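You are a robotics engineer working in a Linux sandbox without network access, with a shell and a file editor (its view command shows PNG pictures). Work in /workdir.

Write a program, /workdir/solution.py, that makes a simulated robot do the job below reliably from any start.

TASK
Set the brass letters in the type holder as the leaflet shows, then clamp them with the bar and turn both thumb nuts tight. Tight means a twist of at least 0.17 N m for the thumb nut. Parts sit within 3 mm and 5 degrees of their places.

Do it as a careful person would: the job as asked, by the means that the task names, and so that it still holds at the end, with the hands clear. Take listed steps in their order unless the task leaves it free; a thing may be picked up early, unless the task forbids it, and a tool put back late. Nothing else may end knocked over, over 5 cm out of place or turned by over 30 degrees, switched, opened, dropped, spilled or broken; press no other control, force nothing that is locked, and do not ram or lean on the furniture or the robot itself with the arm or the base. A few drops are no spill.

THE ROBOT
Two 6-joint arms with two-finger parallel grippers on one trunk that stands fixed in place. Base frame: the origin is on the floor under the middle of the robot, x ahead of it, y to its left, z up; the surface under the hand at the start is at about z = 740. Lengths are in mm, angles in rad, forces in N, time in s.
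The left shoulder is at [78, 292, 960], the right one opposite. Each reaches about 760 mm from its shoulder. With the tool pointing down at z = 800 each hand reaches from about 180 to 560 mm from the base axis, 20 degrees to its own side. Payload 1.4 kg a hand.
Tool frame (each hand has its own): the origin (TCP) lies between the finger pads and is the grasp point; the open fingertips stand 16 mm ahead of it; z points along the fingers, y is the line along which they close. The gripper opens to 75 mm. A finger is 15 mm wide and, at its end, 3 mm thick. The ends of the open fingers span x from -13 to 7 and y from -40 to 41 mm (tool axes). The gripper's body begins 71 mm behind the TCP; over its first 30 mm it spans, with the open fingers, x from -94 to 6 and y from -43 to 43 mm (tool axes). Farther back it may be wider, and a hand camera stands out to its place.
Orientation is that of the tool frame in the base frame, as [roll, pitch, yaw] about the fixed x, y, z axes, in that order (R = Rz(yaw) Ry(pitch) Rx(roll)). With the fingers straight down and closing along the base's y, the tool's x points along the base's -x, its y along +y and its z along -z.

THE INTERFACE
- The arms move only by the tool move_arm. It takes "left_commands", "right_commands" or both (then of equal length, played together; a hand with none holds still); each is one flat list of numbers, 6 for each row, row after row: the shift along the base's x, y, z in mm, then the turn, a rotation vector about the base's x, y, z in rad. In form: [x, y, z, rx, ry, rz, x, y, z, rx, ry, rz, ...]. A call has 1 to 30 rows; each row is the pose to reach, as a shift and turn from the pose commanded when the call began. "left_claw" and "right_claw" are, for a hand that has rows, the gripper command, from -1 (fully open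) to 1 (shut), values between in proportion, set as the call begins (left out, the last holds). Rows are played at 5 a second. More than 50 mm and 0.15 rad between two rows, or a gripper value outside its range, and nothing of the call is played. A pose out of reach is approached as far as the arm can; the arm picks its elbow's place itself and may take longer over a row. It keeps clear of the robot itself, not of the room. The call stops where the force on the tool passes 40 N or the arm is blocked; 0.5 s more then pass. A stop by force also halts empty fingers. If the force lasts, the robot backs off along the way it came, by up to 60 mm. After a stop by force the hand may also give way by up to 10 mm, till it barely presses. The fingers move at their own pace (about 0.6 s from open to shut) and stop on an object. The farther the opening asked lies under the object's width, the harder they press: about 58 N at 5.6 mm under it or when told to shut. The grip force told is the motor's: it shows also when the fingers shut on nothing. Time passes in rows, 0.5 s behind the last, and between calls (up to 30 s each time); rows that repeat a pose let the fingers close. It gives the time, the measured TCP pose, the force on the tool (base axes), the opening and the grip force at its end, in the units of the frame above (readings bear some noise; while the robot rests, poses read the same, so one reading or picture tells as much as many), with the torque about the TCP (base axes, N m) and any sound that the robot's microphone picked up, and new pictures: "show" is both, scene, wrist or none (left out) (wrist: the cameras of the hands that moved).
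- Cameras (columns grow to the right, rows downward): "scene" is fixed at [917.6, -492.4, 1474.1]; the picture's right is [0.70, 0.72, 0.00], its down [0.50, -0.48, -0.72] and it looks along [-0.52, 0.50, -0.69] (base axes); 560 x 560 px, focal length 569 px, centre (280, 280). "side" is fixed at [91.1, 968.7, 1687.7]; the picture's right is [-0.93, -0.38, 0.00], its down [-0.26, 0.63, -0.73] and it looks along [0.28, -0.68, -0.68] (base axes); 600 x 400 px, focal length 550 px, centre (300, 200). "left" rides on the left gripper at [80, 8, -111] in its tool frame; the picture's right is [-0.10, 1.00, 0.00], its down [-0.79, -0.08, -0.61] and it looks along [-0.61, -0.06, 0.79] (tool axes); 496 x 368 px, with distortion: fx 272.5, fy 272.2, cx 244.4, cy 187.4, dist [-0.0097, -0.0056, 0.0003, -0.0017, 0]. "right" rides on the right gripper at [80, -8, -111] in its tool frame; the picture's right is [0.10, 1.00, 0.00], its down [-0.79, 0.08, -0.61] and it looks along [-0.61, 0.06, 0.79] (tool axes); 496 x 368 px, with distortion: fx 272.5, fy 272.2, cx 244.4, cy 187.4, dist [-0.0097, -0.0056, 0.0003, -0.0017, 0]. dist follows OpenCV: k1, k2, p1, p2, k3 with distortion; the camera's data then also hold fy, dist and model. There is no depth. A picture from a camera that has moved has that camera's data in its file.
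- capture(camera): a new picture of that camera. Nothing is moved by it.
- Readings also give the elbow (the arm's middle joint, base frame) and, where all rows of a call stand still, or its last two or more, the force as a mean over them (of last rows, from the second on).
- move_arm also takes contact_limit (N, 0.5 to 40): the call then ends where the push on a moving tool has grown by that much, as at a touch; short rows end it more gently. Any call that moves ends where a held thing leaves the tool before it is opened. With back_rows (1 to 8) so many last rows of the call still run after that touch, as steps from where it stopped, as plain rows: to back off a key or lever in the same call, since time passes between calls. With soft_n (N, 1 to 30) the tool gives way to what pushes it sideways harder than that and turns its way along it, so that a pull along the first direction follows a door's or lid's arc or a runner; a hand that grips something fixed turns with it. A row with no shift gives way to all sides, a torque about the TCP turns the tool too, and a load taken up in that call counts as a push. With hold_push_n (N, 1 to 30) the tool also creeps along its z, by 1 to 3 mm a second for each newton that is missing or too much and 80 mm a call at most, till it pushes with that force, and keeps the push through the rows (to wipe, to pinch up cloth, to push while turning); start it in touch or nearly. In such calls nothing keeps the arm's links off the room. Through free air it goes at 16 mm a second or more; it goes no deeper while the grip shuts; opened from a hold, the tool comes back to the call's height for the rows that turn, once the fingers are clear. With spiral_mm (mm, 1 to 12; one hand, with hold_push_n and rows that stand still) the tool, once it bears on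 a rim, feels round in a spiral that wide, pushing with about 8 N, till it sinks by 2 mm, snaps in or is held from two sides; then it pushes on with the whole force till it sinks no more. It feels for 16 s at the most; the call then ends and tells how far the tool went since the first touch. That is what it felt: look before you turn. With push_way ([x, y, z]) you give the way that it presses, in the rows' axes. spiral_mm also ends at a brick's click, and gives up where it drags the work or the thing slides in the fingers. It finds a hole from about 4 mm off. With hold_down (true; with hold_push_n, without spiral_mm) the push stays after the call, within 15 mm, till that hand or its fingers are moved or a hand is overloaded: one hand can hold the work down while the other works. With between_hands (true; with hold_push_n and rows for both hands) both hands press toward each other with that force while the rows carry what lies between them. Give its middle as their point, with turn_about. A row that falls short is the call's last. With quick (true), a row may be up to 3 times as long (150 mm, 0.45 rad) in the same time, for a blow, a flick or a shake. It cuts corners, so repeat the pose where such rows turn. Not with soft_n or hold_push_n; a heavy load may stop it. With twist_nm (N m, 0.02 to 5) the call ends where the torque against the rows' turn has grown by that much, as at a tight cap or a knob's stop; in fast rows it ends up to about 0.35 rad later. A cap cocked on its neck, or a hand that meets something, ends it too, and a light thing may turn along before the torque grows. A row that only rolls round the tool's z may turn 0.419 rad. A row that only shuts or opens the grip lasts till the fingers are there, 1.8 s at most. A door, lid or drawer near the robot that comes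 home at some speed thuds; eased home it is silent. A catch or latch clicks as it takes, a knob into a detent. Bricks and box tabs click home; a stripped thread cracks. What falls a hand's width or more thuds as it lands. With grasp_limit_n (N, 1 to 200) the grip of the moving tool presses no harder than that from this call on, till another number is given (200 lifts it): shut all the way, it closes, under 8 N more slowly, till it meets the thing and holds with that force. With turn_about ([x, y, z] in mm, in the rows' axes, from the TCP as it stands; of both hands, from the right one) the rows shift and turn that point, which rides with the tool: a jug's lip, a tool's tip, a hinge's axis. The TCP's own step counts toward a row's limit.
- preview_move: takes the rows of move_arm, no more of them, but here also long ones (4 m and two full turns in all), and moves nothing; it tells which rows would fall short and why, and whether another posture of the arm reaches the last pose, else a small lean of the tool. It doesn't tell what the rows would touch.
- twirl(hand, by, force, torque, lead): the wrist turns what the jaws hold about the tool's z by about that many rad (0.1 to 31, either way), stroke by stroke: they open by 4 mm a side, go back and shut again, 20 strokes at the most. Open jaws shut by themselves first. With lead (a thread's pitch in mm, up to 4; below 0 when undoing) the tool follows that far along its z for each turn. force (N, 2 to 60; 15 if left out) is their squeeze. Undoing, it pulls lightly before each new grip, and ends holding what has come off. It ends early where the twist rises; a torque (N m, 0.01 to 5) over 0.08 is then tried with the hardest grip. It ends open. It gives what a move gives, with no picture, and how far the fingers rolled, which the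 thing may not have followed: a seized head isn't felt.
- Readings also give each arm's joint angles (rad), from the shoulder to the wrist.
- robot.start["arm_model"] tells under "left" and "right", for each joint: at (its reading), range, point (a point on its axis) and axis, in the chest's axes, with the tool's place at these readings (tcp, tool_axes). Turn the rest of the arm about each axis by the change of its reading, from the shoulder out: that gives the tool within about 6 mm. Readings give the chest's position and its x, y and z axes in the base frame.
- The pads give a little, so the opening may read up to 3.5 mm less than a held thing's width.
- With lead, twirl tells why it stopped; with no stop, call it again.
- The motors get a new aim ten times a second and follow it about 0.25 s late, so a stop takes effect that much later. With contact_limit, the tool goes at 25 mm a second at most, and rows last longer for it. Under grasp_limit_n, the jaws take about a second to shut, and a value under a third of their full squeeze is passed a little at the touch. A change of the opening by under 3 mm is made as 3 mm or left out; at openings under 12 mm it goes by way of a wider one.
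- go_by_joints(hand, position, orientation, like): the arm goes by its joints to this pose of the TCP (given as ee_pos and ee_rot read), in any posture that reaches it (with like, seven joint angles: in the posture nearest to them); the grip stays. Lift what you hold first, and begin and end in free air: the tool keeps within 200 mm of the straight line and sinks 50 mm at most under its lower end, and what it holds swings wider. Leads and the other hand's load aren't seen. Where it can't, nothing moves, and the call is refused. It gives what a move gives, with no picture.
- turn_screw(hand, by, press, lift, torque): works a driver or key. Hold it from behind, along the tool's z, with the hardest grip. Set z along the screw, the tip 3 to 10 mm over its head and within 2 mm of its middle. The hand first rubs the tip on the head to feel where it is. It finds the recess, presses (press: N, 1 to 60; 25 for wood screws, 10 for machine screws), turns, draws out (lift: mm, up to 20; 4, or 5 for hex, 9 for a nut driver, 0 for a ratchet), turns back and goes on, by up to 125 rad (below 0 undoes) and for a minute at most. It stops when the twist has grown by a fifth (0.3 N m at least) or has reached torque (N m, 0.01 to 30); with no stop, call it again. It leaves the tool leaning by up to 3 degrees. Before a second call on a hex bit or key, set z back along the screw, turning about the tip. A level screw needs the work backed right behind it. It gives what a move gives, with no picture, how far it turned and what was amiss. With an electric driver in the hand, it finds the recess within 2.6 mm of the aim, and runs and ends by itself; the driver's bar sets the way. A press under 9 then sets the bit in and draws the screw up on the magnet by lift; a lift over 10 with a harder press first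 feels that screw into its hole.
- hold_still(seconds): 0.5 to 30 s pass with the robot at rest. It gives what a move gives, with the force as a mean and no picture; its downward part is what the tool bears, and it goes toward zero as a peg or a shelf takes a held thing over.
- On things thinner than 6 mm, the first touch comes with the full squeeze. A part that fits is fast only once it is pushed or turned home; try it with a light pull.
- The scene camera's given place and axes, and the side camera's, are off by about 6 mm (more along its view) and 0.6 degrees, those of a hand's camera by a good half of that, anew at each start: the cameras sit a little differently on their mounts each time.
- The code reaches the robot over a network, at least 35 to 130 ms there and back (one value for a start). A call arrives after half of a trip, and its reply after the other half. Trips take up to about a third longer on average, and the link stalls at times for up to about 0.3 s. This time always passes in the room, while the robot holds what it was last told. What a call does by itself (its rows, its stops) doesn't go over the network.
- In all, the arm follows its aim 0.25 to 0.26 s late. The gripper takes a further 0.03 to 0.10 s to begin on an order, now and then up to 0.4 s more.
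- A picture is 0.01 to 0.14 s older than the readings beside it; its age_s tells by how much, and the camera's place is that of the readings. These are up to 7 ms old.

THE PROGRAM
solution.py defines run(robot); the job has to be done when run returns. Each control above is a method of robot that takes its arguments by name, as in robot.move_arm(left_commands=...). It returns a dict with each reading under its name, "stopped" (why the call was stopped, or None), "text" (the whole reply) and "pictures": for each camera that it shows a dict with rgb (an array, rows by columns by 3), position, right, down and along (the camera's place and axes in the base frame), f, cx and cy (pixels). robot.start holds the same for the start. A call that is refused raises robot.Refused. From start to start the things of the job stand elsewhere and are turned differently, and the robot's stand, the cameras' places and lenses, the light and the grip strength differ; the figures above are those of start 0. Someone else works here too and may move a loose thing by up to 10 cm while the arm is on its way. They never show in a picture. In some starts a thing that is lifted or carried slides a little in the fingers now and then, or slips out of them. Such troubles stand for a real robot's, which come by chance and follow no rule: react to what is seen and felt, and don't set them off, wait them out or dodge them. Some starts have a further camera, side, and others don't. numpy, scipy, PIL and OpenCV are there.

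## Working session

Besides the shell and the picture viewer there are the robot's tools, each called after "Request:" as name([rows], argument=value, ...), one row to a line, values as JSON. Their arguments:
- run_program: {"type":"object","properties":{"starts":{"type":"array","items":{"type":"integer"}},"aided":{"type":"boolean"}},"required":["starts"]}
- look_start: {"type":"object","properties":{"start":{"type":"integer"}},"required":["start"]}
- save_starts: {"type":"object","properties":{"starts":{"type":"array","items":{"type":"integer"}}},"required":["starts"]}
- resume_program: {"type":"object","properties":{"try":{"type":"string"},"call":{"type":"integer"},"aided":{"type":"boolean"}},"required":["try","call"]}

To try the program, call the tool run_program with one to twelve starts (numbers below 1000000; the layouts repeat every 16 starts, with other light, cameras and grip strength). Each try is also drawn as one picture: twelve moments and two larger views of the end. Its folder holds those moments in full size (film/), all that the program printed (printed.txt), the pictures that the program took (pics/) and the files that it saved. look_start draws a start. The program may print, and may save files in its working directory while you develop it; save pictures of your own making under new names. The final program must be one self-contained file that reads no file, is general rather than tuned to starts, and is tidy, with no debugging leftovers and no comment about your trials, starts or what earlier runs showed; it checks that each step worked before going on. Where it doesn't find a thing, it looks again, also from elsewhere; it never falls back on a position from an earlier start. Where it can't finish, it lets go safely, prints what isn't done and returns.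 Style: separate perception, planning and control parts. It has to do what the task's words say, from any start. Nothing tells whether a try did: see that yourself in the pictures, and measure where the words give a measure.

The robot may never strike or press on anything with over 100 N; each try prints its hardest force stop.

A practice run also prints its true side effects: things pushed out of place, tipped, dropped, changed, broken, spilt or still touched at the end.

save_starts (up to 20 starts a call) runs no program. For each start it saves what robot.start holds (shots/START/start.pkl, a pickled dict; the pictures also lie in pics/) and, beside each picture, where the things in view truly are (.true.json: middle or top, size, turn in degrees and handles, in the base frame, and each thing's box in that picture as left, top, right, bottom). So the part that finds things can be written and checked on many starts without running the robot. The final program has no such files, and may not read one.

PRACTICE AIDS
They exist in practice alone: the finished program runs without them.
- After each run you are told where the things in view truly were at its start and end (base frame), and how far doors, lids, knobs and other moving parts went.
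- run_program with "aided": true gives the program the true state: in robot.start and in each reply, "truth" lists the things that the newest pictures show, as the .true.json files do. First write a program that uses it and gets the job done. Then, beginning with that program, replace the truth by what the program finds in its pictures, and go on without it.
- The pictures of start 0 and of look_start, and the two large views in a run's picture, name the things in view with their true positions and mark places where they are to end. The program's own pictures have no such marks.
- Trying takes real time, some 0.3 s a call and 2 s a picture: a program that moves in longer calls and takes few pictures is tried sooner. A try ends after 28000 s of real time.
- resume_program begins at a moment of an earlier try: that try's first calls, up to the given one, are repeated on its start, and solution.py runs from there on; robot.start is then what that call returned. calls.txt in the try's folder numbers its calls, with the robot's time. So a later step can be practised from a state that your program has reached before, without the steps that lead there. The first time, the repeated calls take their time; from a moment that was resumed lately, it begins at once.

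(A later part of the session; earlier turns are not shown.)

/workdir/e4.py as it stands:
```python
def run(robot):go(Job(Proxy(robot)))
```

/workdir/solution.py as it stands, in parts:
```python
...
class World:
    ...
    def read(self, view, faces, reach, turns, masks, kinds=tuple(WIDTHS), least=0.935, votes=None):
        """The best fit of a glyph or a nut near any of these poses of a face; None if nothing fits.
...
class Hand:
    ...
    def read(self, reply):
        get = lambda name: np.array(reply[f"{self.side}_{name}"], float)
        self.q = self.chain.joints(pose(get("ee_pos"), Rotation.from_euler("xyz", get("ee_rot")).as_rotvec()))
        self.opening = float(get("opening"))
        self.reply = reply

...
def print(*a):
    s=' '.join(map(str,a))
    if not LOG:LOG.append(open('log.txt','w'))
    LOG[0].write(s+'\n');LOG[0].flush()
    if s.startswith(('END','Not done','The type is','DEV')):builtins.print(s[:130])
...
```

```bash
cd /workdir && cat src/50_space.py src/55_route.py
```

```text
# ======================================================================================
# Planning: free space
# ======================================================================================

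CRUISE = TABLE + 62  # above this height nothing loose stands on the table


def box(place, low, high):
    """A box given by its extent in a frame: pose of its middle and half sizes."""
    low, high = np.array(low, float), np.array(high, float)
    return place @ pose((low + high) / 2), (high - low) / 2


def corners(solid):
    return carry(solid[0], grid([-1, 1], [-1, 1], [-1, 1]) * solid[1])


def depth_in(points, solid):
    """Signed distance of points from a box."""
    over = abs((points - solid[0][:3, 3]) @ solid[0][:3, :3]) - solid[1]
    return norm(np.maximum(over, 0)) + np.minimum(over.max(-1), 0)


def hand_points(opening):
    """Balls (x, y, z, radius; tool frame) that stand for the fingers, the gripper and the camera."""
    balls = []
    for z in (15, 12, 9, 6, 3, 0, -5, -10, -22, -36, -50, -62):
        far, thick = np.interp(z, *FLARE) + 1, np.interp(z, (-62, -36, -10, 15), (30, 15, 8, 2))
        xs = np.linspace(6, far, int((6 - far) / 14) + 2)
        for y in {opening / 2 + 1, opening / 2 + thick - 1}:
            balls.append(grid(xs, [-y, y], [z], [1 if z > -20 else 3]))
    balls.append(grid(np.linspace(-86, -2, 5), np.linspace(-36, 36, 4), [-80], [10]))
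    balls.append(grid([-44], [0], [-115, -145, -175], [33]))
    balls.append(grid(np.linspace(0, 66, 5), [0], [-126], [9]))
    balls.append([[87, 0, -120, 22]])
    return np.vstack(balls)


class Space:
    """The obstacles round the hands, as boxes."""

    def __init__(self, solids):
        self.solids = list(solids)

    def distances(self, tools, balls, up_to=30.0):
        """For each tool pose, the distance of each of these balls from the nearest obstacle."""
        tools = np.asarray(tools)
        points = carry(tools.reshape(-1, 4, 4), balls[:, :3]).reshape(-1, 3)
        radius = np.tile(balls[:, 3], len(points) // len(balls))
        least = np.minimum(points[:, 2] - TABLE - radius, up_to)
        low = np.flatnonzero(points[:, 2] - radius < CRUISE + up_to)
        for solid in self.solids:
            span = corners(solid)
            near = low if span[:, 2].max() < CRUISE else np.arange(len(points))
            for axis in range(3):
                apart = abs(points[near, axis] - solid[0][axis, 3]) - radius[near]
                near = near[apart < np.ptp(span[:, axis]) / 2 + up_to]
            least[near] = np.minimum(least[near], depth_in(points[near], solid) - radius[near])
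        return least.reshape(*tools.shape[:-2], len(balls))

    def clearance(self, tools, balls):
        return self.distances(tools, balls).min(-1)

    def room(self, tools, opening):
        """The clearance of a hand at work; its body is to keep farther off than its fingertips."""
        balls = hand_points(opening)
        return (self.distances(tools, balls, 18.0) - 6.0 * (balls[:, 2] < -15)).min(-1)


def robot_solids(chains):
    """The plate that carries the arms, and the arms' feet."""
    solids = [box(np.eye(4), (-150, -440, 794), (157, 440, 859))]
    for chain in chains.values():
        for turn in (0, 45 * DEG):
            solids.append(box(pose(chain.base, turn * Z), (-48, -48, -100), (48, 48, 120)))
    return solids


def leaflet_solids(holder):
    """The leaflet stands behind the holder and leans away from it."""
    return [box(holder @ pose((146, 0, 0), 30 * DEG * Y), (0, -255, -20), (200, 180, 320))]


def joint_line(a, b, step=0.085):
    """Joint path from a to b that starts and ends gently."""
    count = int(np.max(abs(b - a) * [1.3, 1.3, 1.1, 0.8, 0.8, 0.7]) / step * 1.3) + 3
    t = np.arange(1, count + 1) / count
    return a + np.outer(0.4 * t + 0.6 * t * t * (3 - 2 * t), b - a)


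def plan_route(calibration, side, space, balls, start, goal):
    """Joint paths from start to goal that keep clear of everything, the best first."""
    chain = calibration.chains[side]
    ends = calibration.tool(side, np.array([start, goal]))
    ways = [[]]
    for shift in ((0, 0, 35), (0, 0, 80), (45, 0, 30), (80, 0, 70)):
        lifted = calibration.joints(side, shifted(ends, shift))
        lifted = [q for q in lifted if chain.slack(q) > 0.03]
        ways += [[q] for q in lifted] + [lifted]
    for azimuth in (start[0], (start[0] + goal[0]) / 2, goal[0]):
        middle = np.array([azimuth, 0.15, 1.65, 1.15, 0, (start[5] + goal[5]) / 2])
        ways += [way[:1] + [middle] + way[1:] for way in ways[:13:3]]
    needed = min(14.0, space.clearance(ends, balls).min() - 0.5)
    for way in ways:
        stops = [start, *way, goal]
        path = np.vstack([joint_line(a, b) for a, b in zip(stops, stops[1:])])
        tools = calibration.tool(side, path)
        from_ends = norm(tools[:, None, :3, 3] - ends[:, :3, 3]).min(1)
        if (space.clearance(tools, balls) >= np.minimum(needed + 0.25 * np.maximum(from_ends - 15, 0), 16.0)).all():
            yield path


def plan_vantage(calibration, side, space, balls, q, target, distance, sight=-Z, yaw=None):
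    """Joint angles from which the camera sees a target well, looking along `sight` if it can; best first."""
    chain, mount = calibration.chains[side], calibration.mount(side)
    yaws, pitches, rolls = (grid(np.arange(-180, 180, 15), np.arange(-45, 46, 10), np.arange(-45, 46, 15)) * DEG).T
    tools = pointing_down((0, 0, 0), yaws, pitches) @ spin(X, rolls)
    ray = unit(np.array([-0.33, 0, 1]))
    tools[:, :3, 3] = target - tools[:, :3, :3] @ (mount[:3, 3] + distance * ray)
    joints = calibration.joints(side, tools)
    cost = np.arccos(np.clip(tools[:, :3, :3] @ ray @ sight, -1, 1)) + 0.06 * np.nan_to_num(norm(joints - q))
    if yaw is not None:
        cost += 0.5 * abs(np.angle(np.exp(1j * (yaws - yaw))))
    order = [k for k in np.argsort(cost) if chain.slack(joints[k]) > 0.1 and joints[k, 2] > 0.55][:150]
    if not order:
        return []
    low = (carry(tools[order], balls[:, :3])[..., 2] - balls[:, 3]).min(1)
    beam = np.c_[mount[:3, 3] + np.outer(np.arange(20, distance - 45, 10), ray), np.zeros(len(np.arange(20, distance - 45, 10)))]
    clear = (space.clearance(tools[order], balls) > 15) & (space.clearance(tools[order], beam) > 6)
    return joints[order][clear & (low > CRUISE - 8)]
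```

```bash
cd /workdir && ./build.sh dev/rec.py e4.py && python u3.py 034_start30 && sed -n '/def survey/,/def scan_tray/p' src/80_skills.py
```

```text
built; undefined: set()
L251:253 284 252 189 201 272 243 L255:286 290 250 236 190 236 250 [483.02  -6.17  -0.  ]
    def survey(self):
        """Calibrate both hands, find the fixtures and go over the trays."""
        self.calibration.forget()
        self.world.things = []
        for side in SIDES[::-1]:
            self.calibrate(self.hands[side])
        self.calibration.anchor()
        for side in SIDES:
            views = self.scan_tray(self.hands[side])
            if side == "right":
                self.world.find_bar(views)
            for view in views[::-1]:
                self.world.observe(view)
            for _ in range(3):
                for thing in [thing for thing in self.world.things if not thing.read]:
                    if thing in self.world.things and not thing.read and thing.looks < 3:
                        self.inspect(thing)
        self.surveyed = True

    def find_holder(self, hand):
        """Find the holder by its red stripe, and fit this hand's camera to it. Gives that view."""
        calibration, outward = self.calibration, np.sign(hand.chain.base[1])
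        places = [np.array([x, y, TABLE]) for y in (-50, 150, -250) for x in (440, 540, 340)]
        place = self.world.holder[:3, 3] if calibration.known[0] else places.pop(0)
        middle = (STRIPE[0] + STRIPE[1]) / 2
        for attempt in range(self.mishaps, self.mishaps + 14):
            sight = unit(np.array([0.45, -(0.25, 0.1, 0.4)[attempt % 3] * outward, -1]))
            goals = plan_vantage(calibration, hand.side, self.world.space(), hand.balls(), hand.q,
                                 place - (10 + 15 * (attempt % 2)) * X, 370, sight, 0.0)
            stripe = None
            if self.travel(hand, goals):
                view = View(hand.picture(), hand.side, hand.opening)
                calibration.foresee(view, hand.q, hand.lash)
                stripe = find_stripe(view)
            if stripe is None:
                place = places[attempt % len(places)]
                continue
            ends = view.on_level(stripe[0], TABLE + RAIL)
            yaw = heading(ends[1] - ends[0]) - np.pi / 2
            place = carry(pose(ends.mean(0), yaw * Z), (-middle, 0, -RAIL))
            if stripe[1]:
                if not any(calibration.records.values()):
                    calibration.add_fixture(0, [*place[:2], yaw])
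                hint = np.array([[middle, -STRIPE[2], RAIL], [middle, STRIPE[2], RAIL]]), stripe[0]
                view.support = calibration.locate(view, hand.q, hand.lash, hint=hint)
                if view.support > 120:
                    return view
        raise Interrupted("the type holder was not found")

    def follow_holder(self):
        """Find the holder anew after it has been moved, with all that is in it."""
        world, before = self.world, self.world.holder
        riders = [thing for thing in world.things if thing.done or world.on_holder(thing)]
        self.astray, world.doubt = 0, True
        self.find_holder(self.nearest_hands(before[:3, 3])[0])
        for thing in riders:
            thing.pose = world.holder @ inv(before) @ thing.pose

    def calibrate(self, hand):
        """Learn an arm's errors from views of the holder, and from its fingers how the camera sits."""
        views, outward = [self.find_holder(hand)], np.sign(hand.chain.base[1])
        for y, distance, sight, yaw in ((0, 300, (0.5, -0.3, -1), 0), (20, 270, (0.2, -0.6, -1), -45),
                                        (0, 220, (0.1, -0.5, -1), -90), (70, 240, (0.5, -0.1, -1), -60),
                                        (60, 220, (0.6, -0.2, -1), 25), (90, 260, (0.3, 0, -1), -10)):
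            views.append(self.look_at(hand, carry(self.world.holder, (0, y * outward, RAIL)), distance,
                                      np.multiply(sight, (1, outward, 1)), yaw * outward * DEG, False))
        views = [view for view in views if view]
        if sum(view.support < 100 for view in views) > 1 + self.mishaps:
            raise Interrupted(f"the {hand.side} hand's views of the holder do not agree")
        blend = copy(views[0])  # the fingers stay dark while the background changes
        blend.rgb = np.percentile([view.rgb for view in views], 75, axis=0).astype(np.float32)
        self.calibration.fit_fingers(blend)

    def scan_tray(self, hand):
```

```bash
cd /workdir && ls && wc -l src/*.py solution.py && python -c "import ast;ast.parse(open('solution.py').read());print('ok')" && cat build.sh e4.py && ls runs | tail -5
```

```text
__pycache__
b1.py
b2.py
b3.py
build.sh
c1.py
c2.py
c3.py
c4.py
colours.pkl
dev
e1.py
e2.py
e3.py
e4.py
e5.py
e6.py
e7.py
f1.py
f10.py
f11.py
f2.py
f3.py
f4.py
f5.py
f6.py
f7.py
f8.py
f9.py
fit1.pkl
fit1.py
fit2.py
fit3.pkl
fit3.py
fit4.py
g1.pkl
g1.py
g2.pkl
g2.py
g3.pkl
g3.py
g4.py
g5.py
g6.py
g7.py
g8.py
g9.py
h1.py
h2.py
h3.py
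h4.py
h5.py
h6.py
h7.py
h8.py
h9.py
k1.py
k2.py
k3.py
l1.pkl
l2.pkl
lg.sh
log.txt
mkds.py
mont.py
n1.py
n2.py
n3.py
n4.py
n5.py
n6.py
o1.txt
o2.txt
p1.py
p2.py
p3.py
p4.py
pics
q1.py
q2.py
q3.py
q4.py
runs
s1.py
shots
sm.sh
solution.py
src
start0
t1.py
t10.py
t11.py
t12.py
t13.py
t14.py
t2.py
t3.py
t4.py
t5.py
t6.py
t7.py
t8.py
t9.py
tl.sh
truth.py
u1.py
u2.py
u3.py
u4.py
u5.py
v1.py
v2.py
v3.py
v4.py
vr.py
vw.py
   157 src/10_base.py
   113 src/20_kit.py
   125 src/25_shape.py
   397 src/30_view.py
   253 src/35_fit.py
   465 src/45_world.py
    83 src/50_space.py
    49 src/55_route.py
   336 src/60_grasp.py
   204 src/70_hand.py
   195 src/80_skills.py
   265 src/85_work.py
   279 src/90_job.py
  3079 solution.py
  6000 total
ok
#!/bin/bash
# build.sh [experiment.py]  -> solution.py
cd /workdir; cat src/[1-9]*.py $@ > solution.py; python - <<'P'
import runpy,ast,builtins
g=runpy.run_path('solution.py');t=ast.parse(open('solution.py').read())
stored={n.id for n in ast.walk(t) if isinstance(n,ast.Name) and isinstance(n.ctx,ast.Store)}|{a.arg for a in ast.walk(t) if isinstance(a,ast.arg)}|{n.name for n in ast.walk(t) if isinstance(n,(ast.FunctionDef,ast.ExceptHandler))}
print('built; undefined:',{n.id for n in ast.walk(t) if isinstance(n,ast.Name)}-stored-set(g)-set(dir(builtins)))
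P
def run(robot):go(Job(Proxy(robot)))
034_start35
034_start36
034_start37
035_start34
036_start34
```

Request:
run_program(starts=[30,31,34,38,39,40,41,42,43,44,45,46])

```text
start 30: the program ran to its end; ended at 3631 s after 1553 calls; force stops 0; side effects: none; picture: runs/037_start30/film.png
truly, at the start (base frame, mm): type holder middle [480.0, -5.0, 758.0], turned -90.0 degrees; letter o block middle [463.0, 434.0, 750.0], turned -10.0 degrees; letter r block middle [532.0, 209.0, 763.0], turned 140.0 degrees; letter r block middle [547.0, -220.0, 763.0], turned -90.0 degrees; letter a block middle [505.0, 383.0, 763.0], turned -108.0 degrees; letter v block middle [352.0, -220.0, 763.0], turned -90.0 degrees; letter e block middle [277.0, 259.0, 755.0], turned -157.0 degrees; letter l block middle [395.0, 260.0, 763.0], turned -115.0 degrees; letter a block middle [523.0, 285.0, 763.0], turned 1.0 degrees; letter t block middle [281.0, -245.0, 755.0], turned -81.0 degrees; letter e block middle [536.0, 146.0, 749.0], turned -99.0 degrees; letter l block middle [593.0, 195.0, 763.0], turned 120.0 degrees; letter i block middle [446.0, 307.0, 763.0], turned 69.0 degrees; letter e block middle [592.0, 241.0, 763.0], turned -105.0 degrees; letter r block middle [482.0, -220.0, 763.0], turned -90.0 degrees; clamp bar middle [450.0, -370.0, 760.0], turned 0.0 degrees
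truly, at the end (base frame, mm): type holder middle [480.0, -5.0, 758.0], turned -90.0 degrees; letter o block middle [501.0, -65.0, 763.0], turned -90.0 degrees; letter r block middle [459.0, 47.0, 763.0], turned -90.0 degrees; letter r block middle [501.0, -24.0, 763.0], turned -90.0 degrees; letter a block middle [459.0, -59.0, 763.0], turned -90.0 degrees; letter v block middle [501.0, 17.0, 763.0], turned -90.0 degrees; letter e block middle [501.0, 37.0, 763.0], turned -90.0 degrees; letter l block middle [501.0, 55.0, 763.0], turned -89.0 degrees; letter a block middle [501.0, -4.0, 763.0], turned -90.0 degrees; letter t block middle [459.0, -39.0, 763.0], turned -90.0 degrees; letter e block middle [459.0, 28.0, 763.0], turned -90.0 degrees; letter l block middle [459.0, -3.0, 763.0], turned -90.0 degrees; letter i block middle [459.0, 12.0, 763.0], turned -90.0 degrees; letter e block middle [459.0, -21.0, 763.0], turned -90.0 degrees; letter r block middle [501.0, -44.0, 763.0], turned -90.0 degrees; clamp bar middle [480.0, -13.0, 781.0], turned 90.0 degrees
DEV LIMIT
END t3631 call 1553 mishaps 2 rows ['ORRAVEL', 'ATELIER'] F!(489,216,763) P!(357,279,763) nut!(451,-270,753) nut(349,-284,753) lum

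start 31: the program ran to its end; ended at 2343 s after 1250 calls; force stops 0; side effects: none; picture: runs/037_start31/film.png
truly, at the start (base frame, mm): type holder middle [430.0, -105.0, 758.0], turned -90.0 degrees; letter o block middle [277.0, 280.0, 763.0], turned 99.0 degrees; letter r block middle [303.0, 120.0, 763.0], turned -90.0 degrees; letter r block middle [483.0, -550.0, 755.0], turned -167.0 degrees; letter a block middle [345.0, 277.0, 763.0], turned -92.0 degrees; letter v block middle [237.0, -391.0, 758.0], turned -115.0 degrees; letter e block middle [364.0, 173.0, 763.0], turned 164.0 degrees; letter l block middle [572.0, 158.0, 748.0], turned -158.0 degrees; letter a block middle [465.0, 160.0, 763.0], turned -141.0 degrees; letter t block middle [367.0, -320.0, 763.0], turned -90.0 degrees; letter e block middle [512.0, 209.0, 763.0], turned -160.0 degrees; letter l block middle [234.0, 99.0, 755.0], turned 57.0 degrees; letter i block middle [374.0, 45.0, 746.0], turned 104.0 degrees; letter e block middle [215.0, 166.0, 750.0], turned 100.0 degrees; letter r block middle [432.0, -320.0, 763.0], turned -90.0 degrees; clamp bar middle [400.0, -470.0, 760.0], turned 0.0 degrees
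truly, at the end (base frame, mm): type holder middle [430.0, -105.0, 758.0], turned -90.0 degrees; letter o block middle [451.0, -165.0, 763.0], turned 90.0 degrees; letter r block middle [451.0, -124.0, 763.0], turned -90.0 degrees; letter r block middle [409.0, -53.0, 763.0], turned -90.0 degrees; letter a block middle [451.0, -104.0, 763.0], turned -90.0 degrees; letter v block middle [451.0, -83.0, 763.0], turned -90.0 degrees; letter e block middle [451.0, -63.0, 763.0], turned -90.0 degrees; letter l block middle [409.0, -103.0, 763.0], turned -90.0 degrees; letter a block middle [408.0, -159.0, 763.0], turned -90.0 degrees; letter t block middle [408.0, -139.0, 763.0], turned -90.0 degrees; letter e block middle [408.0, -121.0, 763.0], turned -90.0 degrees; letter l block middle [451.0, -46.0, 763.0], turned -90.0 degrees; letter i block middle [408.0, -88.0, 763.0], turned -90.0 degrees; letter e block middle [409.0, -72.0, 763.0], turned -90.0 degrees; letter r block middle [451.0, -144.0, 763.0], turned -90.0 degrees; clamp bar middle [429.0, -105.0, 763.0], turned 90.0 degrees
The type is set and clamped.
END t2343 call 1250 mishaps 3 rows ['ORRAVEL', 'ATELIER'] F!(433,126,763) P!(301,189,763)

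start 34: the program ran to its end; ended at 2433 s after 1312 calls; force stops 0; side effects: none; picture: runs/037_start34/film.png
truly, at the start (base frame, mm): type holder middle [530.0, -5.0, 758.0], turned -90.0 degrees; letter o block middle [382.0, 335.0, 763.0], turned -170.0 degrees; letter r block middle [403.0, 220.0, 763.0], turned -90.0 degrees; letter r block middle [397.0, -459.0, 755.0], turned -74.0 degrees; letter a block middle [586.0, 424.0, 750.0], turned -57.0 degrees; letter v block middle [532.0, -453.0, 755.0], turned 13.0 degrees; letter e block middle [643.0, 297.0, 763.0], turned -98.0 degrees; letter l block middle [573.0, 274.0, 763.0], turned 79.0 degrees; letter a block middle [365.0, 287.0, 763.0], turned -179.0 degrees; letter t block middle [467.0, -220.0, 763.0], turned -90.0 degrees; letter e block middle [399.0, 180.0, 763.0], turned 166.0 degrees; letter l block middle [471.0, 250.0, 763.0], turned 120.0 degrees; letter i block middle [473.0, 140.0, 746.0], turned -28.0 degrees; letter e block middle [607.0, 219.0, 763.0], turned 28.0 degrees; letter r block middle [532.0, -220.0, 763.0], turned -90.0 degrees; clamp bar middle [500.0, -370.0, 760.0], turned 0.0 degrees
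truly, at the end (base frame, mm): type holder middle [530.0, -5.0, 758.0], turned -90.0 degrees; letter o block middle [551.0, -65.0, 763.0], turned -90.0 degrees; letter r block middle [551.0, -24.0, 763.0], turned -90.0 degrees; letter r block middle [508.0, 47.0, 763.0], turned -90.0 degrees; letter a block middle [508.0, -59.0, 763.0], turned -90.0 degrees; letter v block middle [551.0, 17.0, 763.0], turned -90.0 degrees; letter e block middle [508.0, 28.0, 763.0], turned -90.0 degrees; letter l block middle [508.0, -3.0, 763.0], turned -90.0 degrees; letter a block middle [551.0, -4.0, 763.0], turned -90.0 degrees; letter t block middle [508.0, -39.0, 763.0], turned -90.0 degrees; letter e block middle [551.0, 37.0, 763.0], turned -90.0 degrees; letter l block middle [551.0, 54.0, 763.0], turned -90.0 degrees; letter i block middle [508.0, 12.0, 763.0], turned 90.0 degrees; letter e block middle [508.0, -20.0, 763.0], turned -90.0 degrees; letter r block middle [551.0, -44.0, 763.0], turned -90.0 degrees; clamp bar middle [530.0, -5.0, 763.0], turned 90.0 degrees
The type is set and clamped.
END t2434 call 1312 mishaps 10 rows ['ORRAVEL', 'ATELIER'] F!(534,220,763) P!(403,286,763)

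start 38: the program ran to its end; ended at 2662 s after 1409 calls; force stops 0; side effects: none; picture: runs/037_start38/film.png
truly, at the start (base frame, mm): type holder middle [530.0, -5.0, 758.0], turned -90.0 degrees; letter o block middle [485.0, 331.0, 763.0], turned -26.0 degrees; letter r block middle [355.0, 285.0, 763.0], turned -117.0 degrees; letter r block middle [598.0, -220.0, 763.0], turned -90.0 degrees; letter a block middle [431.0, 427.0, 750.0], turned 19.0 degrees; letter v block middle [330.0, -303.0, 755.0], turned -62.0 degrees; letter e block middle [511.0, 271.0, 763.0], turned 90.0 degrees; letter l block middle [464.0, 260.0, 763.0], turned 73.0 degrees; letter a block middle [403.0, 231.0, 763.0], turned 20.0 degrees; letter t block middle [617.0, -445.0, 755.0], turned 61.0 degrees; letter e block middle [616.0, 329.0, 763.0], turned 106.0 degrees; letter l block middle [354.0, 240.0, 763.0], turned 134.0 degrees; letter i block middle [411.0, 169.0, 763.0], turned 68.0 degrees; letter e block middle [593.0, 247.0, 763.0], turned 99.0 degrees; letter r block middle [417.0, -443.0, 755.0], turned -172.0 degrees; clamp bar middle [500.0, -370.0, 760.0], turned 0.0 degrees
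truly, at the end (base frame, mm): type holder middle [530.0, -5.0, 758.0], turned -90.0 degrees; letter o block middle [550.0, -65.0, 763.0], turned 90.0 degrees; letter r block middle [550.0, -24.0, 763.0], turned -90.0 degrees; letter r block middle [508.0, 47.0, 763.0], turned -90.0 degrees; letter a block middle [508.0, -59.0, 763.0], turned -90.0 degrees; letter v block middle [551.0, 17.0, 763.0], turned -90.0 degrees; letter e block middle [508.0, 28.0, 763.0], turned -90.0 degrees; letter l block middle [551.0, 56.0, 763.0], turned -90.0 degrees; letter a block middle [551.0, -4.0, 763.0], turned -90.0 degrees; letter t block middle [508.0, -39.0, 763.0], turned -90.0 degrees; letter e block middle [508.0, -20.0, 763.0], turned -90.0 degrees; letter l block middle [508.0, -3.0, 763.0], turned -90.0 degrees; letter i block middle [508.0, 12.0, 763.0], turned 90.0 degrees; letter e block middle [551.0, 37.0, 763.0], turned -90.0 degrees; letter r block middle [551.0, -44.0, 763.0], turned -90.0 degrees; clamp bar middle [530.0, -6.0, 763.0], turned 90.0 degrees
The type is set and clamped.
END t2662 call 1409 mishaps 6 rows ['ORRAVEL', 'ATELIER'] F!(530,211,763) P!(400,276,763)

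start 39: the program ran to its end; ended at 1911 s after 1033 calls; force stops 0; side effects: none; picture: runs/037_start39/film.png
truly, at the start (base frame, mm): type holder middle [430.0, -5.0, 758.0], turned -90.0 degrees; letter o block middle [503.0, 325.0, 763.0], turned 155.0 degrees; letter r block middle [259.0, 225.0, 763.0], turned 160.0 degrees; letter r block middle [497.0, -220.0, 763.0], turned -90.0 degrees; letter a block middle [214.0, 372.0, 750.0], turned -90.0 degrees; letter v block middle [302.0, -220.0, 763.0], turned -90.0 degrees; letter e block middle [531.0, 224.0, 763.0], turned 56.0 degrees; letter l block middle [389.0, 248.0, 763.0], turned -43.0 degrees; letter a block middle [572.0, 308.0, 750.0], turned 87.0 degrees; letter t block middle [367.0, -220.0, 763.0], turned -90.0 degrees; letter e block middle [455.0, 384.0, 763.0], turned -146.0 degrees; letter l block middle [463.0, 287.0, 763.0], turned 177.0 degrees; letter i block middle [390.0, 378.0, 763.0], turned 104.0 degrees; letter e block middle [423.0, 287.0, 763.0], turned 77.0 degrees; letter r block middle [432.0, -220.0, 763.0], turned -90.0 degrees; clamp bar middle [400.0, -370.0, 760.0], turned 0.0 degrees
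truly, at the end (base frame, mm): type holder middle [430.0, -5.0, 758.0], turned -90.0 degrees; letter o block middle [451.0, -65.0, 763.0], turned 90.0 degrees; letter r block middle [409.0, 47.0, 763.0], turned -90.0 degrees; letter r block middle [451.0, -24.0, 763.0], turned -90.0 degrees; letter a block middle [409.0, -59.0, 763.0], turned -90.0 degrees; letter v block middle [451.0, 17.0, 763.0], turned -90.0 degrees; letter e block middle [409.0, -20.0, 763.0], turned -90.0 degrees; letter l block middle [451.0, 54.0, 763.0], turned -90.0 degrees; letter a block middle [451.0, -4.0, 763.0], turned -90.0 degrees; letter t block middle [409.0, -39.0, 763.0], turned -90.0 degrees; letter e block middle [409.0, 28.0, 763.0], turned -90.0 degrees; letter l block middle [409.0, -3.0, 763.0], turned -90.0 degrees; letter i block middle [409.0, 12.0, 763.0], turned 90.0 degrees; letter e block middle [451.0, 37.0, 763.0], turned -90.0 degrees; letter r block middle [451.0, -44.0, 763.0], turned -90.0 degrees; clamp bar middle [430.0, -5.0, 763.0], turned 90.0 degrees
The type is set and clamped.
END t1911 call 1033 mishaps 0 rows ['ORRAVEL', 'ATELIER'] F!(442,215,763) P!(311,281,763)

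start 40: the program ran to its end; ended at 2482 s after 1361 calls; force stops 0; side effects: none; picture: runs/037_start40/film.png
truly, at the start (base frame, mm): type holder middle [530.0, -155.0, 758.0], turned -90.0 degrees; letter o block middle [438.0, 237.0, 763.0], turned -7.0 degrees; letter r block middle [353.0, 65.0, 755.0], turned 1.0 degrees; letter r block middle [565.0, -590.0, 755.0], turned 177.0 degrees; letter a block middle [545.0, 276.0, 750.0], turned -156.0 degrees; letter v block middle [337.0, -372.0, 759.0], turned 41.0 degrees; letter e block middle [650.0, 116.0, 763.0], turned 129.0 degrees; letter l block middle [432.0, 45.0, 763.0], turned -27.0 degrees; letter a block middle [459.0, 106.0, 763.0], turned -176.0 degrees; letter t block middle [458.0, -607.0, 755.0], turned 158.0 degrees; letter e block middle [650.0, 191.0, 763.0], turned -61.0 degrees; letter l block middle [495.0, 77.0, 763.0], turned -90.0 degrees; letter i block middle [480.0, 238.0, 763.0], turned -108.0 degrees; letter e block middle [506.0, 141.0, 763.0], turned 108.0 degrees; letter r block middle [532.0, -370.0, 763.0], turned -90.0 degrees; clamp bar middle [500.0, -520.0, 760.0], turned 0.0 degrees
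truly, at the end (base frame, mm): type holder middle [530.0, -155.0, 758.0], turned -90.0 degrees; letter o block middle [551.0, -215.0, 763.0], turned -90.0 degrees; letter r block middle [551.0, -174.0, 763.0], turned -90.0 degrees; letter r block middle [508.0, -103.0, 763.0], turned -90.0 degrees; letter a block middle [508.0, -209.0, 763.0], turned -90.0 degrees; letter v block middle [551.0, -133.0, 763.0], turned -90.0 degrees; letter e block middle [508.0, -170.0, 763.0], turned -90.0 degrees; letter l block middle [551.0, -96.0, 763.0], turned -90.0 degrees; letter a block middle [551.0, -154.0, 763.0], turned -90.0 degrees; letter t block middle [509.0, -189.0, 763.0], turned -90.0 degrees; letter e block middle [509.0, -122.0, 763.0], turned -90.0 degrees; letter l block middle [508.0, -153.0, 763.0], turned -90.0 degrees; letter i block middle [508.0, -138.0, 763.0], turned 90.0 degrees; letter e block middle [551.0, -113.0, 763.0], turned -90.0 degrees; letter r block middle [551.0, -194.0, 763.0], turned -90.0 degrees; clamp bar middle [530.0, -156.0, 763.0], turned 90.0 degrees
The type is set and clamped.
END t2482 call 1361 mishaps 5 rows ['ORRAVEL', 'ATELIER'] F!(542,74,763) P!(409,135,763)

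start 41: the program ran to its end; ended at 1924 s after 1080 calls; force stops 0; side effects: none; picture: runs/037_start41/film.png
truly, at the start (base frame, mm): type holder middle [380.0, -155.0, 758.0], turned -90.0 degrees; letter o block middle [455.0, 29.0, 763.0], turned -99.0 degrees; letter r block middle [305.0, 78.0, 763.0], turned -19.0 degrees; letter r block middle [447.0, -370.0, 763.0], turned -90.0 degrees; letter a block middle [424.0, 221.0, 763.0], turned 23.0 degrees; letter v block middle [307.0, -594.0, 755.0], turned -51.0 degrees; letter e block middle [412.0, 76.0, 763.0], turned 10.0 degrees; letter l block middle [198.0, 97.0, 763.0], turned -61.0 degrees; letter a block middle [303.0, 149.0, 763.0], turned 2.0 degrees; letter t block middle [317.0, -370.0, 763.0], turned -90.0 degrees; letter e block middle [366.0, 160.0, 763.0], turned 22.0 degrees; letter l block middle [213.0, 138.0, 763.0], turned -175.0 degrees; letter i block middle [532.0, 244.0, 750.0], turned -90.0 degrees; letter e block middle [482.0, 90.0, 763.0], turned -121.0 degrees; letter r block middle [382.0, -370.0, 763.0], turned -90.0 degrees; clamp bar middle [350.0, -520.0, 760.0], turned 0.0 degrees
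truly, at the end (base frame, mm): type holder middle [380.0, -155.0, 758.0], turned -90.0 degrees; letter o block middle [401.0, -215.0, 763.0], turned -90.0 degrees; letter r block middle [358.0, -103.0, 763.0], turned -90.0 degrees; letter r block middle [401.0, -194.0, 763.0], turned -90.0 degrees; letter a block middle [358.0, -209.0, 763.0], turned -90.0 degrees; letter v block middle [400.0, -133.0, 763.0], turned -90.0 degrees; letter e block middle [358.0, -170.0, 763.0], turned -90.0 degrees; letter l block middle [401.0, -96.0, 763.0], turned -90.0 degrees; letter a block middle [401.0, -154.0, 763.0], turned -90.0 degrees; letter t block middle [358.0, -189.0, 763.0], turned -90.0 degrees; letter e block middle [401.0, -113.0, 763.0], turned -90.0 degrees; letter l block middle [358.0, -153.0, 763.0], turned -90.0 degrees; letter i block middle [358.0, -138.0, 763.0], turned 90.0 degrees; letter e block middle [358.0, -122.0, 763.0], turned -90.0 degrees; letter r block middle [401.0, -174.0, 763.0], turned -90.0 degrees; clamp bar middle [380.0, -155.0, 763.0], turned 90.0 degrees
The type is set and clamped.
END t1924 call 1080 mishaps 0 rows ['ORRAVEL', 'ATELIER'] F!(371,64,763) P!(244,136,763)

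start 42: the program ran to its end; ended at 1915 s after 1059 calls; force stops 0; side effects: none; picture: runs/037_start42/film.png
truly, at the start (base frame, mm): type holder middle [430.0, -105.0, 758.0], turned -90.0 degrees; letter o block middle [530.0, 291.0, 763.0], turned 7.0 degrees; letter r block middle [476.0, 177.0, 763.0], turned 99.0 degrees; letter r block middle [497.0, -320.0, 763.0], turned -90.0 degrees; letter a block middle [485.0, 282.0, 763.0], turned -156.0 degrees; letter v block middle [302.0, -320.0, 763.0], turned -90.0 degrees; letter e block middle [527.0, 143.0, 763.0], turned 3.0 degrees; letter l block middle [231.0, 107.0, 755.0], turned 83.0 degrees; letter a block middle [242.0, 190.0, 755.0], turned 59.0 degrees; letter t block middle [367.0, -320.0, 763.0], turned -90.0 degrees; letter e block middle [493.0, 229.0, 763.0], turned -84.0 degrees; letter l block middle [228.0, 149.0, 755.0], turned 104.0 degrees; letter i block middle [279.0, 334.0, 746.0], turned 12.0 degrees; letter e block middle [393.0, 146.0, 763.0], turned 104.0 degrees; letter r block middle [487.0, -544.0, 755.0], turned -127.0 degrees; clamp bar middle [400.0, -470.0, 760.0], turned 0.0 degrees
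truly, at the end (base frame, mm): type holder middle [430.0, -105.0, 758.0], turned -90.0 degrees; letter o block middle [451.0, -165.0, 763.0], turned -90.0 degrees; letter r block middle [409.0, -53.0, 763.0], turned -90.0 degrees; letter r block middle [451.0, -144.0, 763.0], turned -90.0 degrees; letter a block middle [409.0, -159.0, 763.0], turned -90.0 degrees; letter v block middle [451.0, -83.0, 763.0], turned -90.0 degrees; letter e block middle [409.0, -120.0, 763.0], turned -90.0 degrees; letter l block middle [451.0, -46.0, 763.0], turned -90.0 degrees; letter a block middle [451.0, -104.0, 763.0], turned -90.0 degrees; letter t block middle [409.0, -139.0, 763.0], turned -90.0 degrees; letter e block middle [451.0, -63.0, 763.0], turned -90.0 degrees; letter l block middle [409.0, -103.0, 763.0], turned -90.0 degrees; letter i block middle [409.0, -88.0, 763.0], turned 90.0 degrees; letter e block middle [409.0, -72.0, 763.0], turned -90.0 degrees; letter r block middle [451.0, -124.0, 763.0], turned -90.0 degrees; clamp bar middle [430.0, -106.0, 763.0], turned 90.0 degrees
The type is set and clamped.
END t1915 call 1059 mishaps 0 rows ['ORRAVEL', 'ATELIER'] F!(443,109,763) P!(313,176,763)

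start 43: the program ran to its end; ended at 2085 s after 1116 calls; force stops 0; side effects: none; picture: runs/037_start43/film.png
truly, at the start (base frame, mm): type holder middle [430.0, -105.0, 758.0], turned -90.0 degrees; letter o block middle [371.0, 292.0, 763.0], turned 31.0 degrees; letter r block middle [256.0, 136.0, 763.0], turned 5.0 degrees; letter r block middle [497.0, -320.0, 763.0], turned -90.0 degrees; letter a block middle [532.0, 295.0, 755.0], turned -87.0 degrees; letter v block middle [302.0, -320.0, 763.0], turned -90.0 degrees; letter e block middle [482.0, 131.0, 763.0], turned -155.0 degrees; letter l block middle [249.0, 199.0, 763.0], turned 0.0 degrees; letter a block middle [307.0, 123.0, 763.0], turned -10.0 degrees; letter t block middle [367.0, -320.0, 763.0], turned -90.0 degrees; letter e block middle [365.0, 74.0, 763.0], turned 164.0 degrees; letter l block middle [336.0, 177.0, 763.0], turned 122.0 degrees; letter i block middle [292.0, 53.0, 746.0], turned 155.0 degrees; letter e block middle [434.0, 162.0, 763.0], turned -42.0 degrees; letter r block middle [395.0, -551.0, 755.0], turned -20.0 degrees; clamp bar middle [400.0, -470.0, 760.0], turned 0.0 degrees
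truly, at the end (base frame, mm): type holder middle [430.0, -105.0, 758.0], turned -90.0 degrees; letter o block middle [451.0, -165.0, 763.0], turned -90.0 degrees; letter r block middle [409.0, -53.0, 763.0], turned -90.0 degrees; letter r block middle [451.0, -144.0, 763.0], turned -90.0 degrees; letter a block middle [409.0, -159.0, 763.0], turned -90.0 degrees; letter v block middle [451.0, -83.0, 763.0], turned -90.0 degrees; letter e block middle [409.0, -72.0, 763.0], turned -90.0 degrees; letter l block middle [409.0, -103.0, 763.0], turned -90.0 degrees; letter a block middle [451.0, -104.0, 763.0], turned -90.0 degrees; letter t block middle [409.0, -139.0, 763.0], turned -90.0 degrees; letter e block middle [451.0, -63.0, 763.0], turned -90.0 degrees; letter l block middle [451.0, -46.0, 763.0], turned -90.0 degrees; letter i block middle [409.0, -88.0, 763.0], turned 90.0 degrees; letter e block middle [409.0, -120.0, 763.0], turned -90.0 degrees; letter r block middle [451.0, -124.0, 763.0], turned -90.0 degrees; clamp bar middle [429.0, -106.0, 763.0], turned 90.0 degrees
The type is set and clamped.
END t2085 call 1116 mishaps 0 rows ['ORRAVEL', 'ATELIER'] P!(293,189,763) F!(414,106,763)

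start 44: the program ran to its end; ended at 2316 s after 1242 calls; force stops 0; side effects: none; picture: runs/037_start44/film.png
truly, at the start (base frame, mm): type holder middle [380.0, -55.0, 758.0], turned -90.0 degrees; letter o block middle [210.0, 345.0, 763.0], turned -43.0 degrees; letter r block middle [377.0, 242.0, 763.0], turned -121.0 degrees; letter r block middle [403.0, -502.0, 755.0], turned 167.0 degrees; letter a block middle [434.0, 331.0, 763.0], turned -118.0 degrees; letter v block middle [252.0, -270.0, 763.0], turned -90.0 degrees; letter e block middle [180.0, 249.0, 755.0], turned -57.0 degrees; letter l block middle [318.0, 235.0, 763.0], turned -90.0 degrees; letter a block middle [487.0, 219.0, 763.0], turned -48.0 degrees; letter t block middle [317.0, -270.0, 763.0], turned -90.0 degrees; letter e block middle [465.0, 284.0, 763.0], turned -37.0 degrees; letter l block middle [250.0, 192.0, 763.0], turned 22.0 degrees; letter i block middle [519.0, 313.0, 746.0], turned -136.0 degrees; letter e block middle [441.0, 234.0, 763.0], turned -29.0 degrees; letter r block middle [382.0, -270.0, 763.0], turned -90.0 degrees; clamp bar middle [350.0, -420.0, 760.0], turned 0.0 degrees
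truly, at the end (base frame, mm): type holder middle [380.0, -55.0, 758.0], turned -90.0 degrees; letter o block middle [401.0, -115.0, 763.0], turned 90.0 degrees; letter r block middle [401.0, -74.0, 763.0], turned -90.0 degrees; letter r block middle [359.0, -3.0, 763.0], turned -90.0 degrees; letter a block middle [401.0, -54.0, 763.0], turned -90.0 degrees; letter v block middle [401.0, -33.0, 763.0], turned -90.0 degrees; letter e block middle [359.0, -22.0, 763.0], turned -90.0 degrees; letter l block middle [401.0, 4.0, 763.0], turned -90.0 degrees; letter a block middle [359.0, -109.0, 763.0], turned -90.0 degrees; letter t block middle [359.0, -89.0, 763.0], turned -90.0 degrees; letter e block middle [359.0, -70.0, 763.0], turned -90.0 degrees; letter l block middle [359.0, -53.0, 763.0], turned -90.0 degrees; letter i block middle [359.0, -38.0, 763.0], turned -90.0 degrees; letter e block middle [401.0, -13.0, 763.0], turned -90.0 degrees; letter r block middle [401.0, -94.0, 763.0], turned -90.0 degrees; clamp bar middle [379.0, -56.0, 763.0], turned 90.0 degrees
The type is set and clamped.
END t2316 call 1242 mishaps 6 rows ['ORRAVEL', 'ATELIER'] F!(390,169,763) P!(259,236,763)

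start 45: the program ran to its end; ended at 2423 s after 1314 calls; force stops 0; side effects: none; picture: runs/037_start45/film.png
truly, at the start (base frame, mm): type holder middle [380.0, -55.0, 758.0], turned -90.0 degrees; letter o block middle [178.0, 261.0, 750.0], turned 129.0 degrees; letter r block middle [321.0, 246.0, 763.0], turned -28.0 degrees; letter r block middle [447.0, -270.0, 763.0], turned -90.0 degrees; letter a block middle [421.0, 299.0, 763.0], turned -44.0 degrees; letter v block middle [252.0, -270.0, 763.0], turned -90.0 degrees; letter e block middle [397.0, 247.0, 763.0], turned -33.0 degrees; letter l block middle [435.0, 167.0, 763.0], turned 21.0 degrees; letter a block middle [177.0, 178.0, 750.0], turned -2.0 degrees; letter t block middle [193.0, -489.0, 755.0], turned 178.0 degrees; letter e block middle [342.0, 135.0, 763.0], turned -69.0 degrees; letter l block middle [179.0, 221.0, 755.0], turned 99.0 degrees; letter i block middle [283.0, 271.0, 763.0], turned 149.0 degrees; letter e block middle [517.0, 224.0, 749.0], turned -168.0 degrees; letter r block middle [417.0, -505.0, 755.0], turned 19.0 degrees; clamp bar middle [350.0, -420.0, 760.0], turned 0.0 degrees
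truly, at the end (base frame, mm): type holder middle [380.0, -55.0, 758.0], turned -90.0 degrees; letter o block middle [401.0, -115.0, 763.0], turned -90.0 degrees; letter r block middle [401.0, -74.0, 763.0], turned -90.0 degrees; letter r block middle [401.0, -94.0, 763.0], turned -90.0 degrees; letter a block middle [401.0, -54.0, 763.0], turned -90.0 degrees; letter v block middle [401.0, -33.0, 763.0], turned -90.0 degrees; letter e block middle [401.0, -13.0, 763.0], turned -90.0 degrees; letter l block middle [401.0, 4.0, 763.0], turned -90.0 degrees; letter a block middle [359.0, -109.0, 763.0], turned -90.0 degrees; letter t block middle [359.0, -89.0, 763.0], turned -90.0 degrees; letter e block middle [359.0, -22.0, 763.0], turned -90.0 degrees; letter l block middle [359.0, -53.0, 763.0], turned -90.0 degrees; letter i block middle [359.0, -38.0, 763.0], turned -90.0 degrees; letter e block middle [359.0, -70.0, 763.0], turned -90.0 degrees; letter r block middle [359.0, -2.0, 763.0], turned -90.0 degrees; clamp bar middle [380.0, -55.0, 763.0], turned 90.0 degrees
The type is set and clamped.
END t2423 call 1314 mishaps 9 rows ['ORRAVEL', 'ATELIER'] F!(386,158,763) P!(259,231,763)

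start 46: the program ran to its end; ended at 2903 s after 1390 calls; force stops 0; side effects: none; picture: runs/037_start46/film.png
truly, at the start (base frame, mm): type holder middle [480.0, -5.0, 758.0], turned -90.0 degrees; letter o block middle [463.0, 434.0, 750.0], turned -10.0 degrees; letter r block middle [532.0, 209.0, 763.0], turned 140.0 degrees; letter r block middle [547.0, -220.0, 763.0], turned -90.0 degrees; letter a block middle [505.0, 383.0, 763.0], turned -108.0 degrees; letter v block middle [352.0, -220.0, 763.0], turned -90.0 degrees; letter e block middle [277.0, 259.0, 755.0], turned -157.0 degrees; letter l block middle [395.0, 260.0, 763.0], turned -115.0 degrees; letter a block middle [523.0, 285.0, 763.0], turned 1.0 degrees; letter t block middle [281.0, -245.0, 755.0], turned -81.0 degrees; letter e block middle [536.0, 146.0, 749.0], turned -99.0 degrees; letter l block middle [593.0, 195.0, 763.0], turned 120.0 degrees; letter i block middle [446.0, 307.0, 763.0], turned 69.0 degrees; letter e block middle [592.0, 241.0, 763.0], turned -105.0 degrees; letter r block middle [482.0, -220.0, 763.0], turned -90.0 degrees; clamp bar middle [450.0, -370.0, 760.0], turned 0.0 degrees
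truly, at the end (base frame, mm): type holder middle [480.0, -5.0, 758.0], turned -90.0 degrees; letter o block middle [501.0, -65.0, 763.0], turned -90.0 degrees; letter r block middle [459.0, 47.0, 763.0], turned -90.0 degrees; letter r block middle [501.0, -24.0, 763.0], turned -90.0 degrees; letter a block middle [458.0, -59.0, 763.0], turned -90.0 degrees; letter v block middle [501.0, 17.0, 763.0], turned -90.0 degrees; letter e block middle [501.0, 37.0, 763.0], turned -90.0 degrees; letter l block middle [501.0, 54.0, 763.0], turned -90.0 degrees; letter a block middle [501.0, -4.0, 763.0], turned -90.0 degrees; letter t block middle [459.0, -39.0, 763.0], turned -90.0 degrees; letter e block middle [459.0, 27.0, 763.0], turned -90.0 degrees; letter l block middle [459.0, -3.0, 763.0], turned -90.0 degrees; letter i block middle [459.0, 12.0, 763.0], turned -90.0 degrees; letter e block middle [459.0, -21.0, 763.0], turned -90.0 degrees; letter r block middle [501.0, -44.0, 763.0], turned -90.0 degrees; clamp bar middle [479.0, -5.0, 763.0], turned 90.0 degrees
The type is set and clamped.
END t2903 call 1390 mishaps 4 rows ['ORRAVEL', 'ATELIER'] F!(490,216,763) P!(359,279,763)
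```

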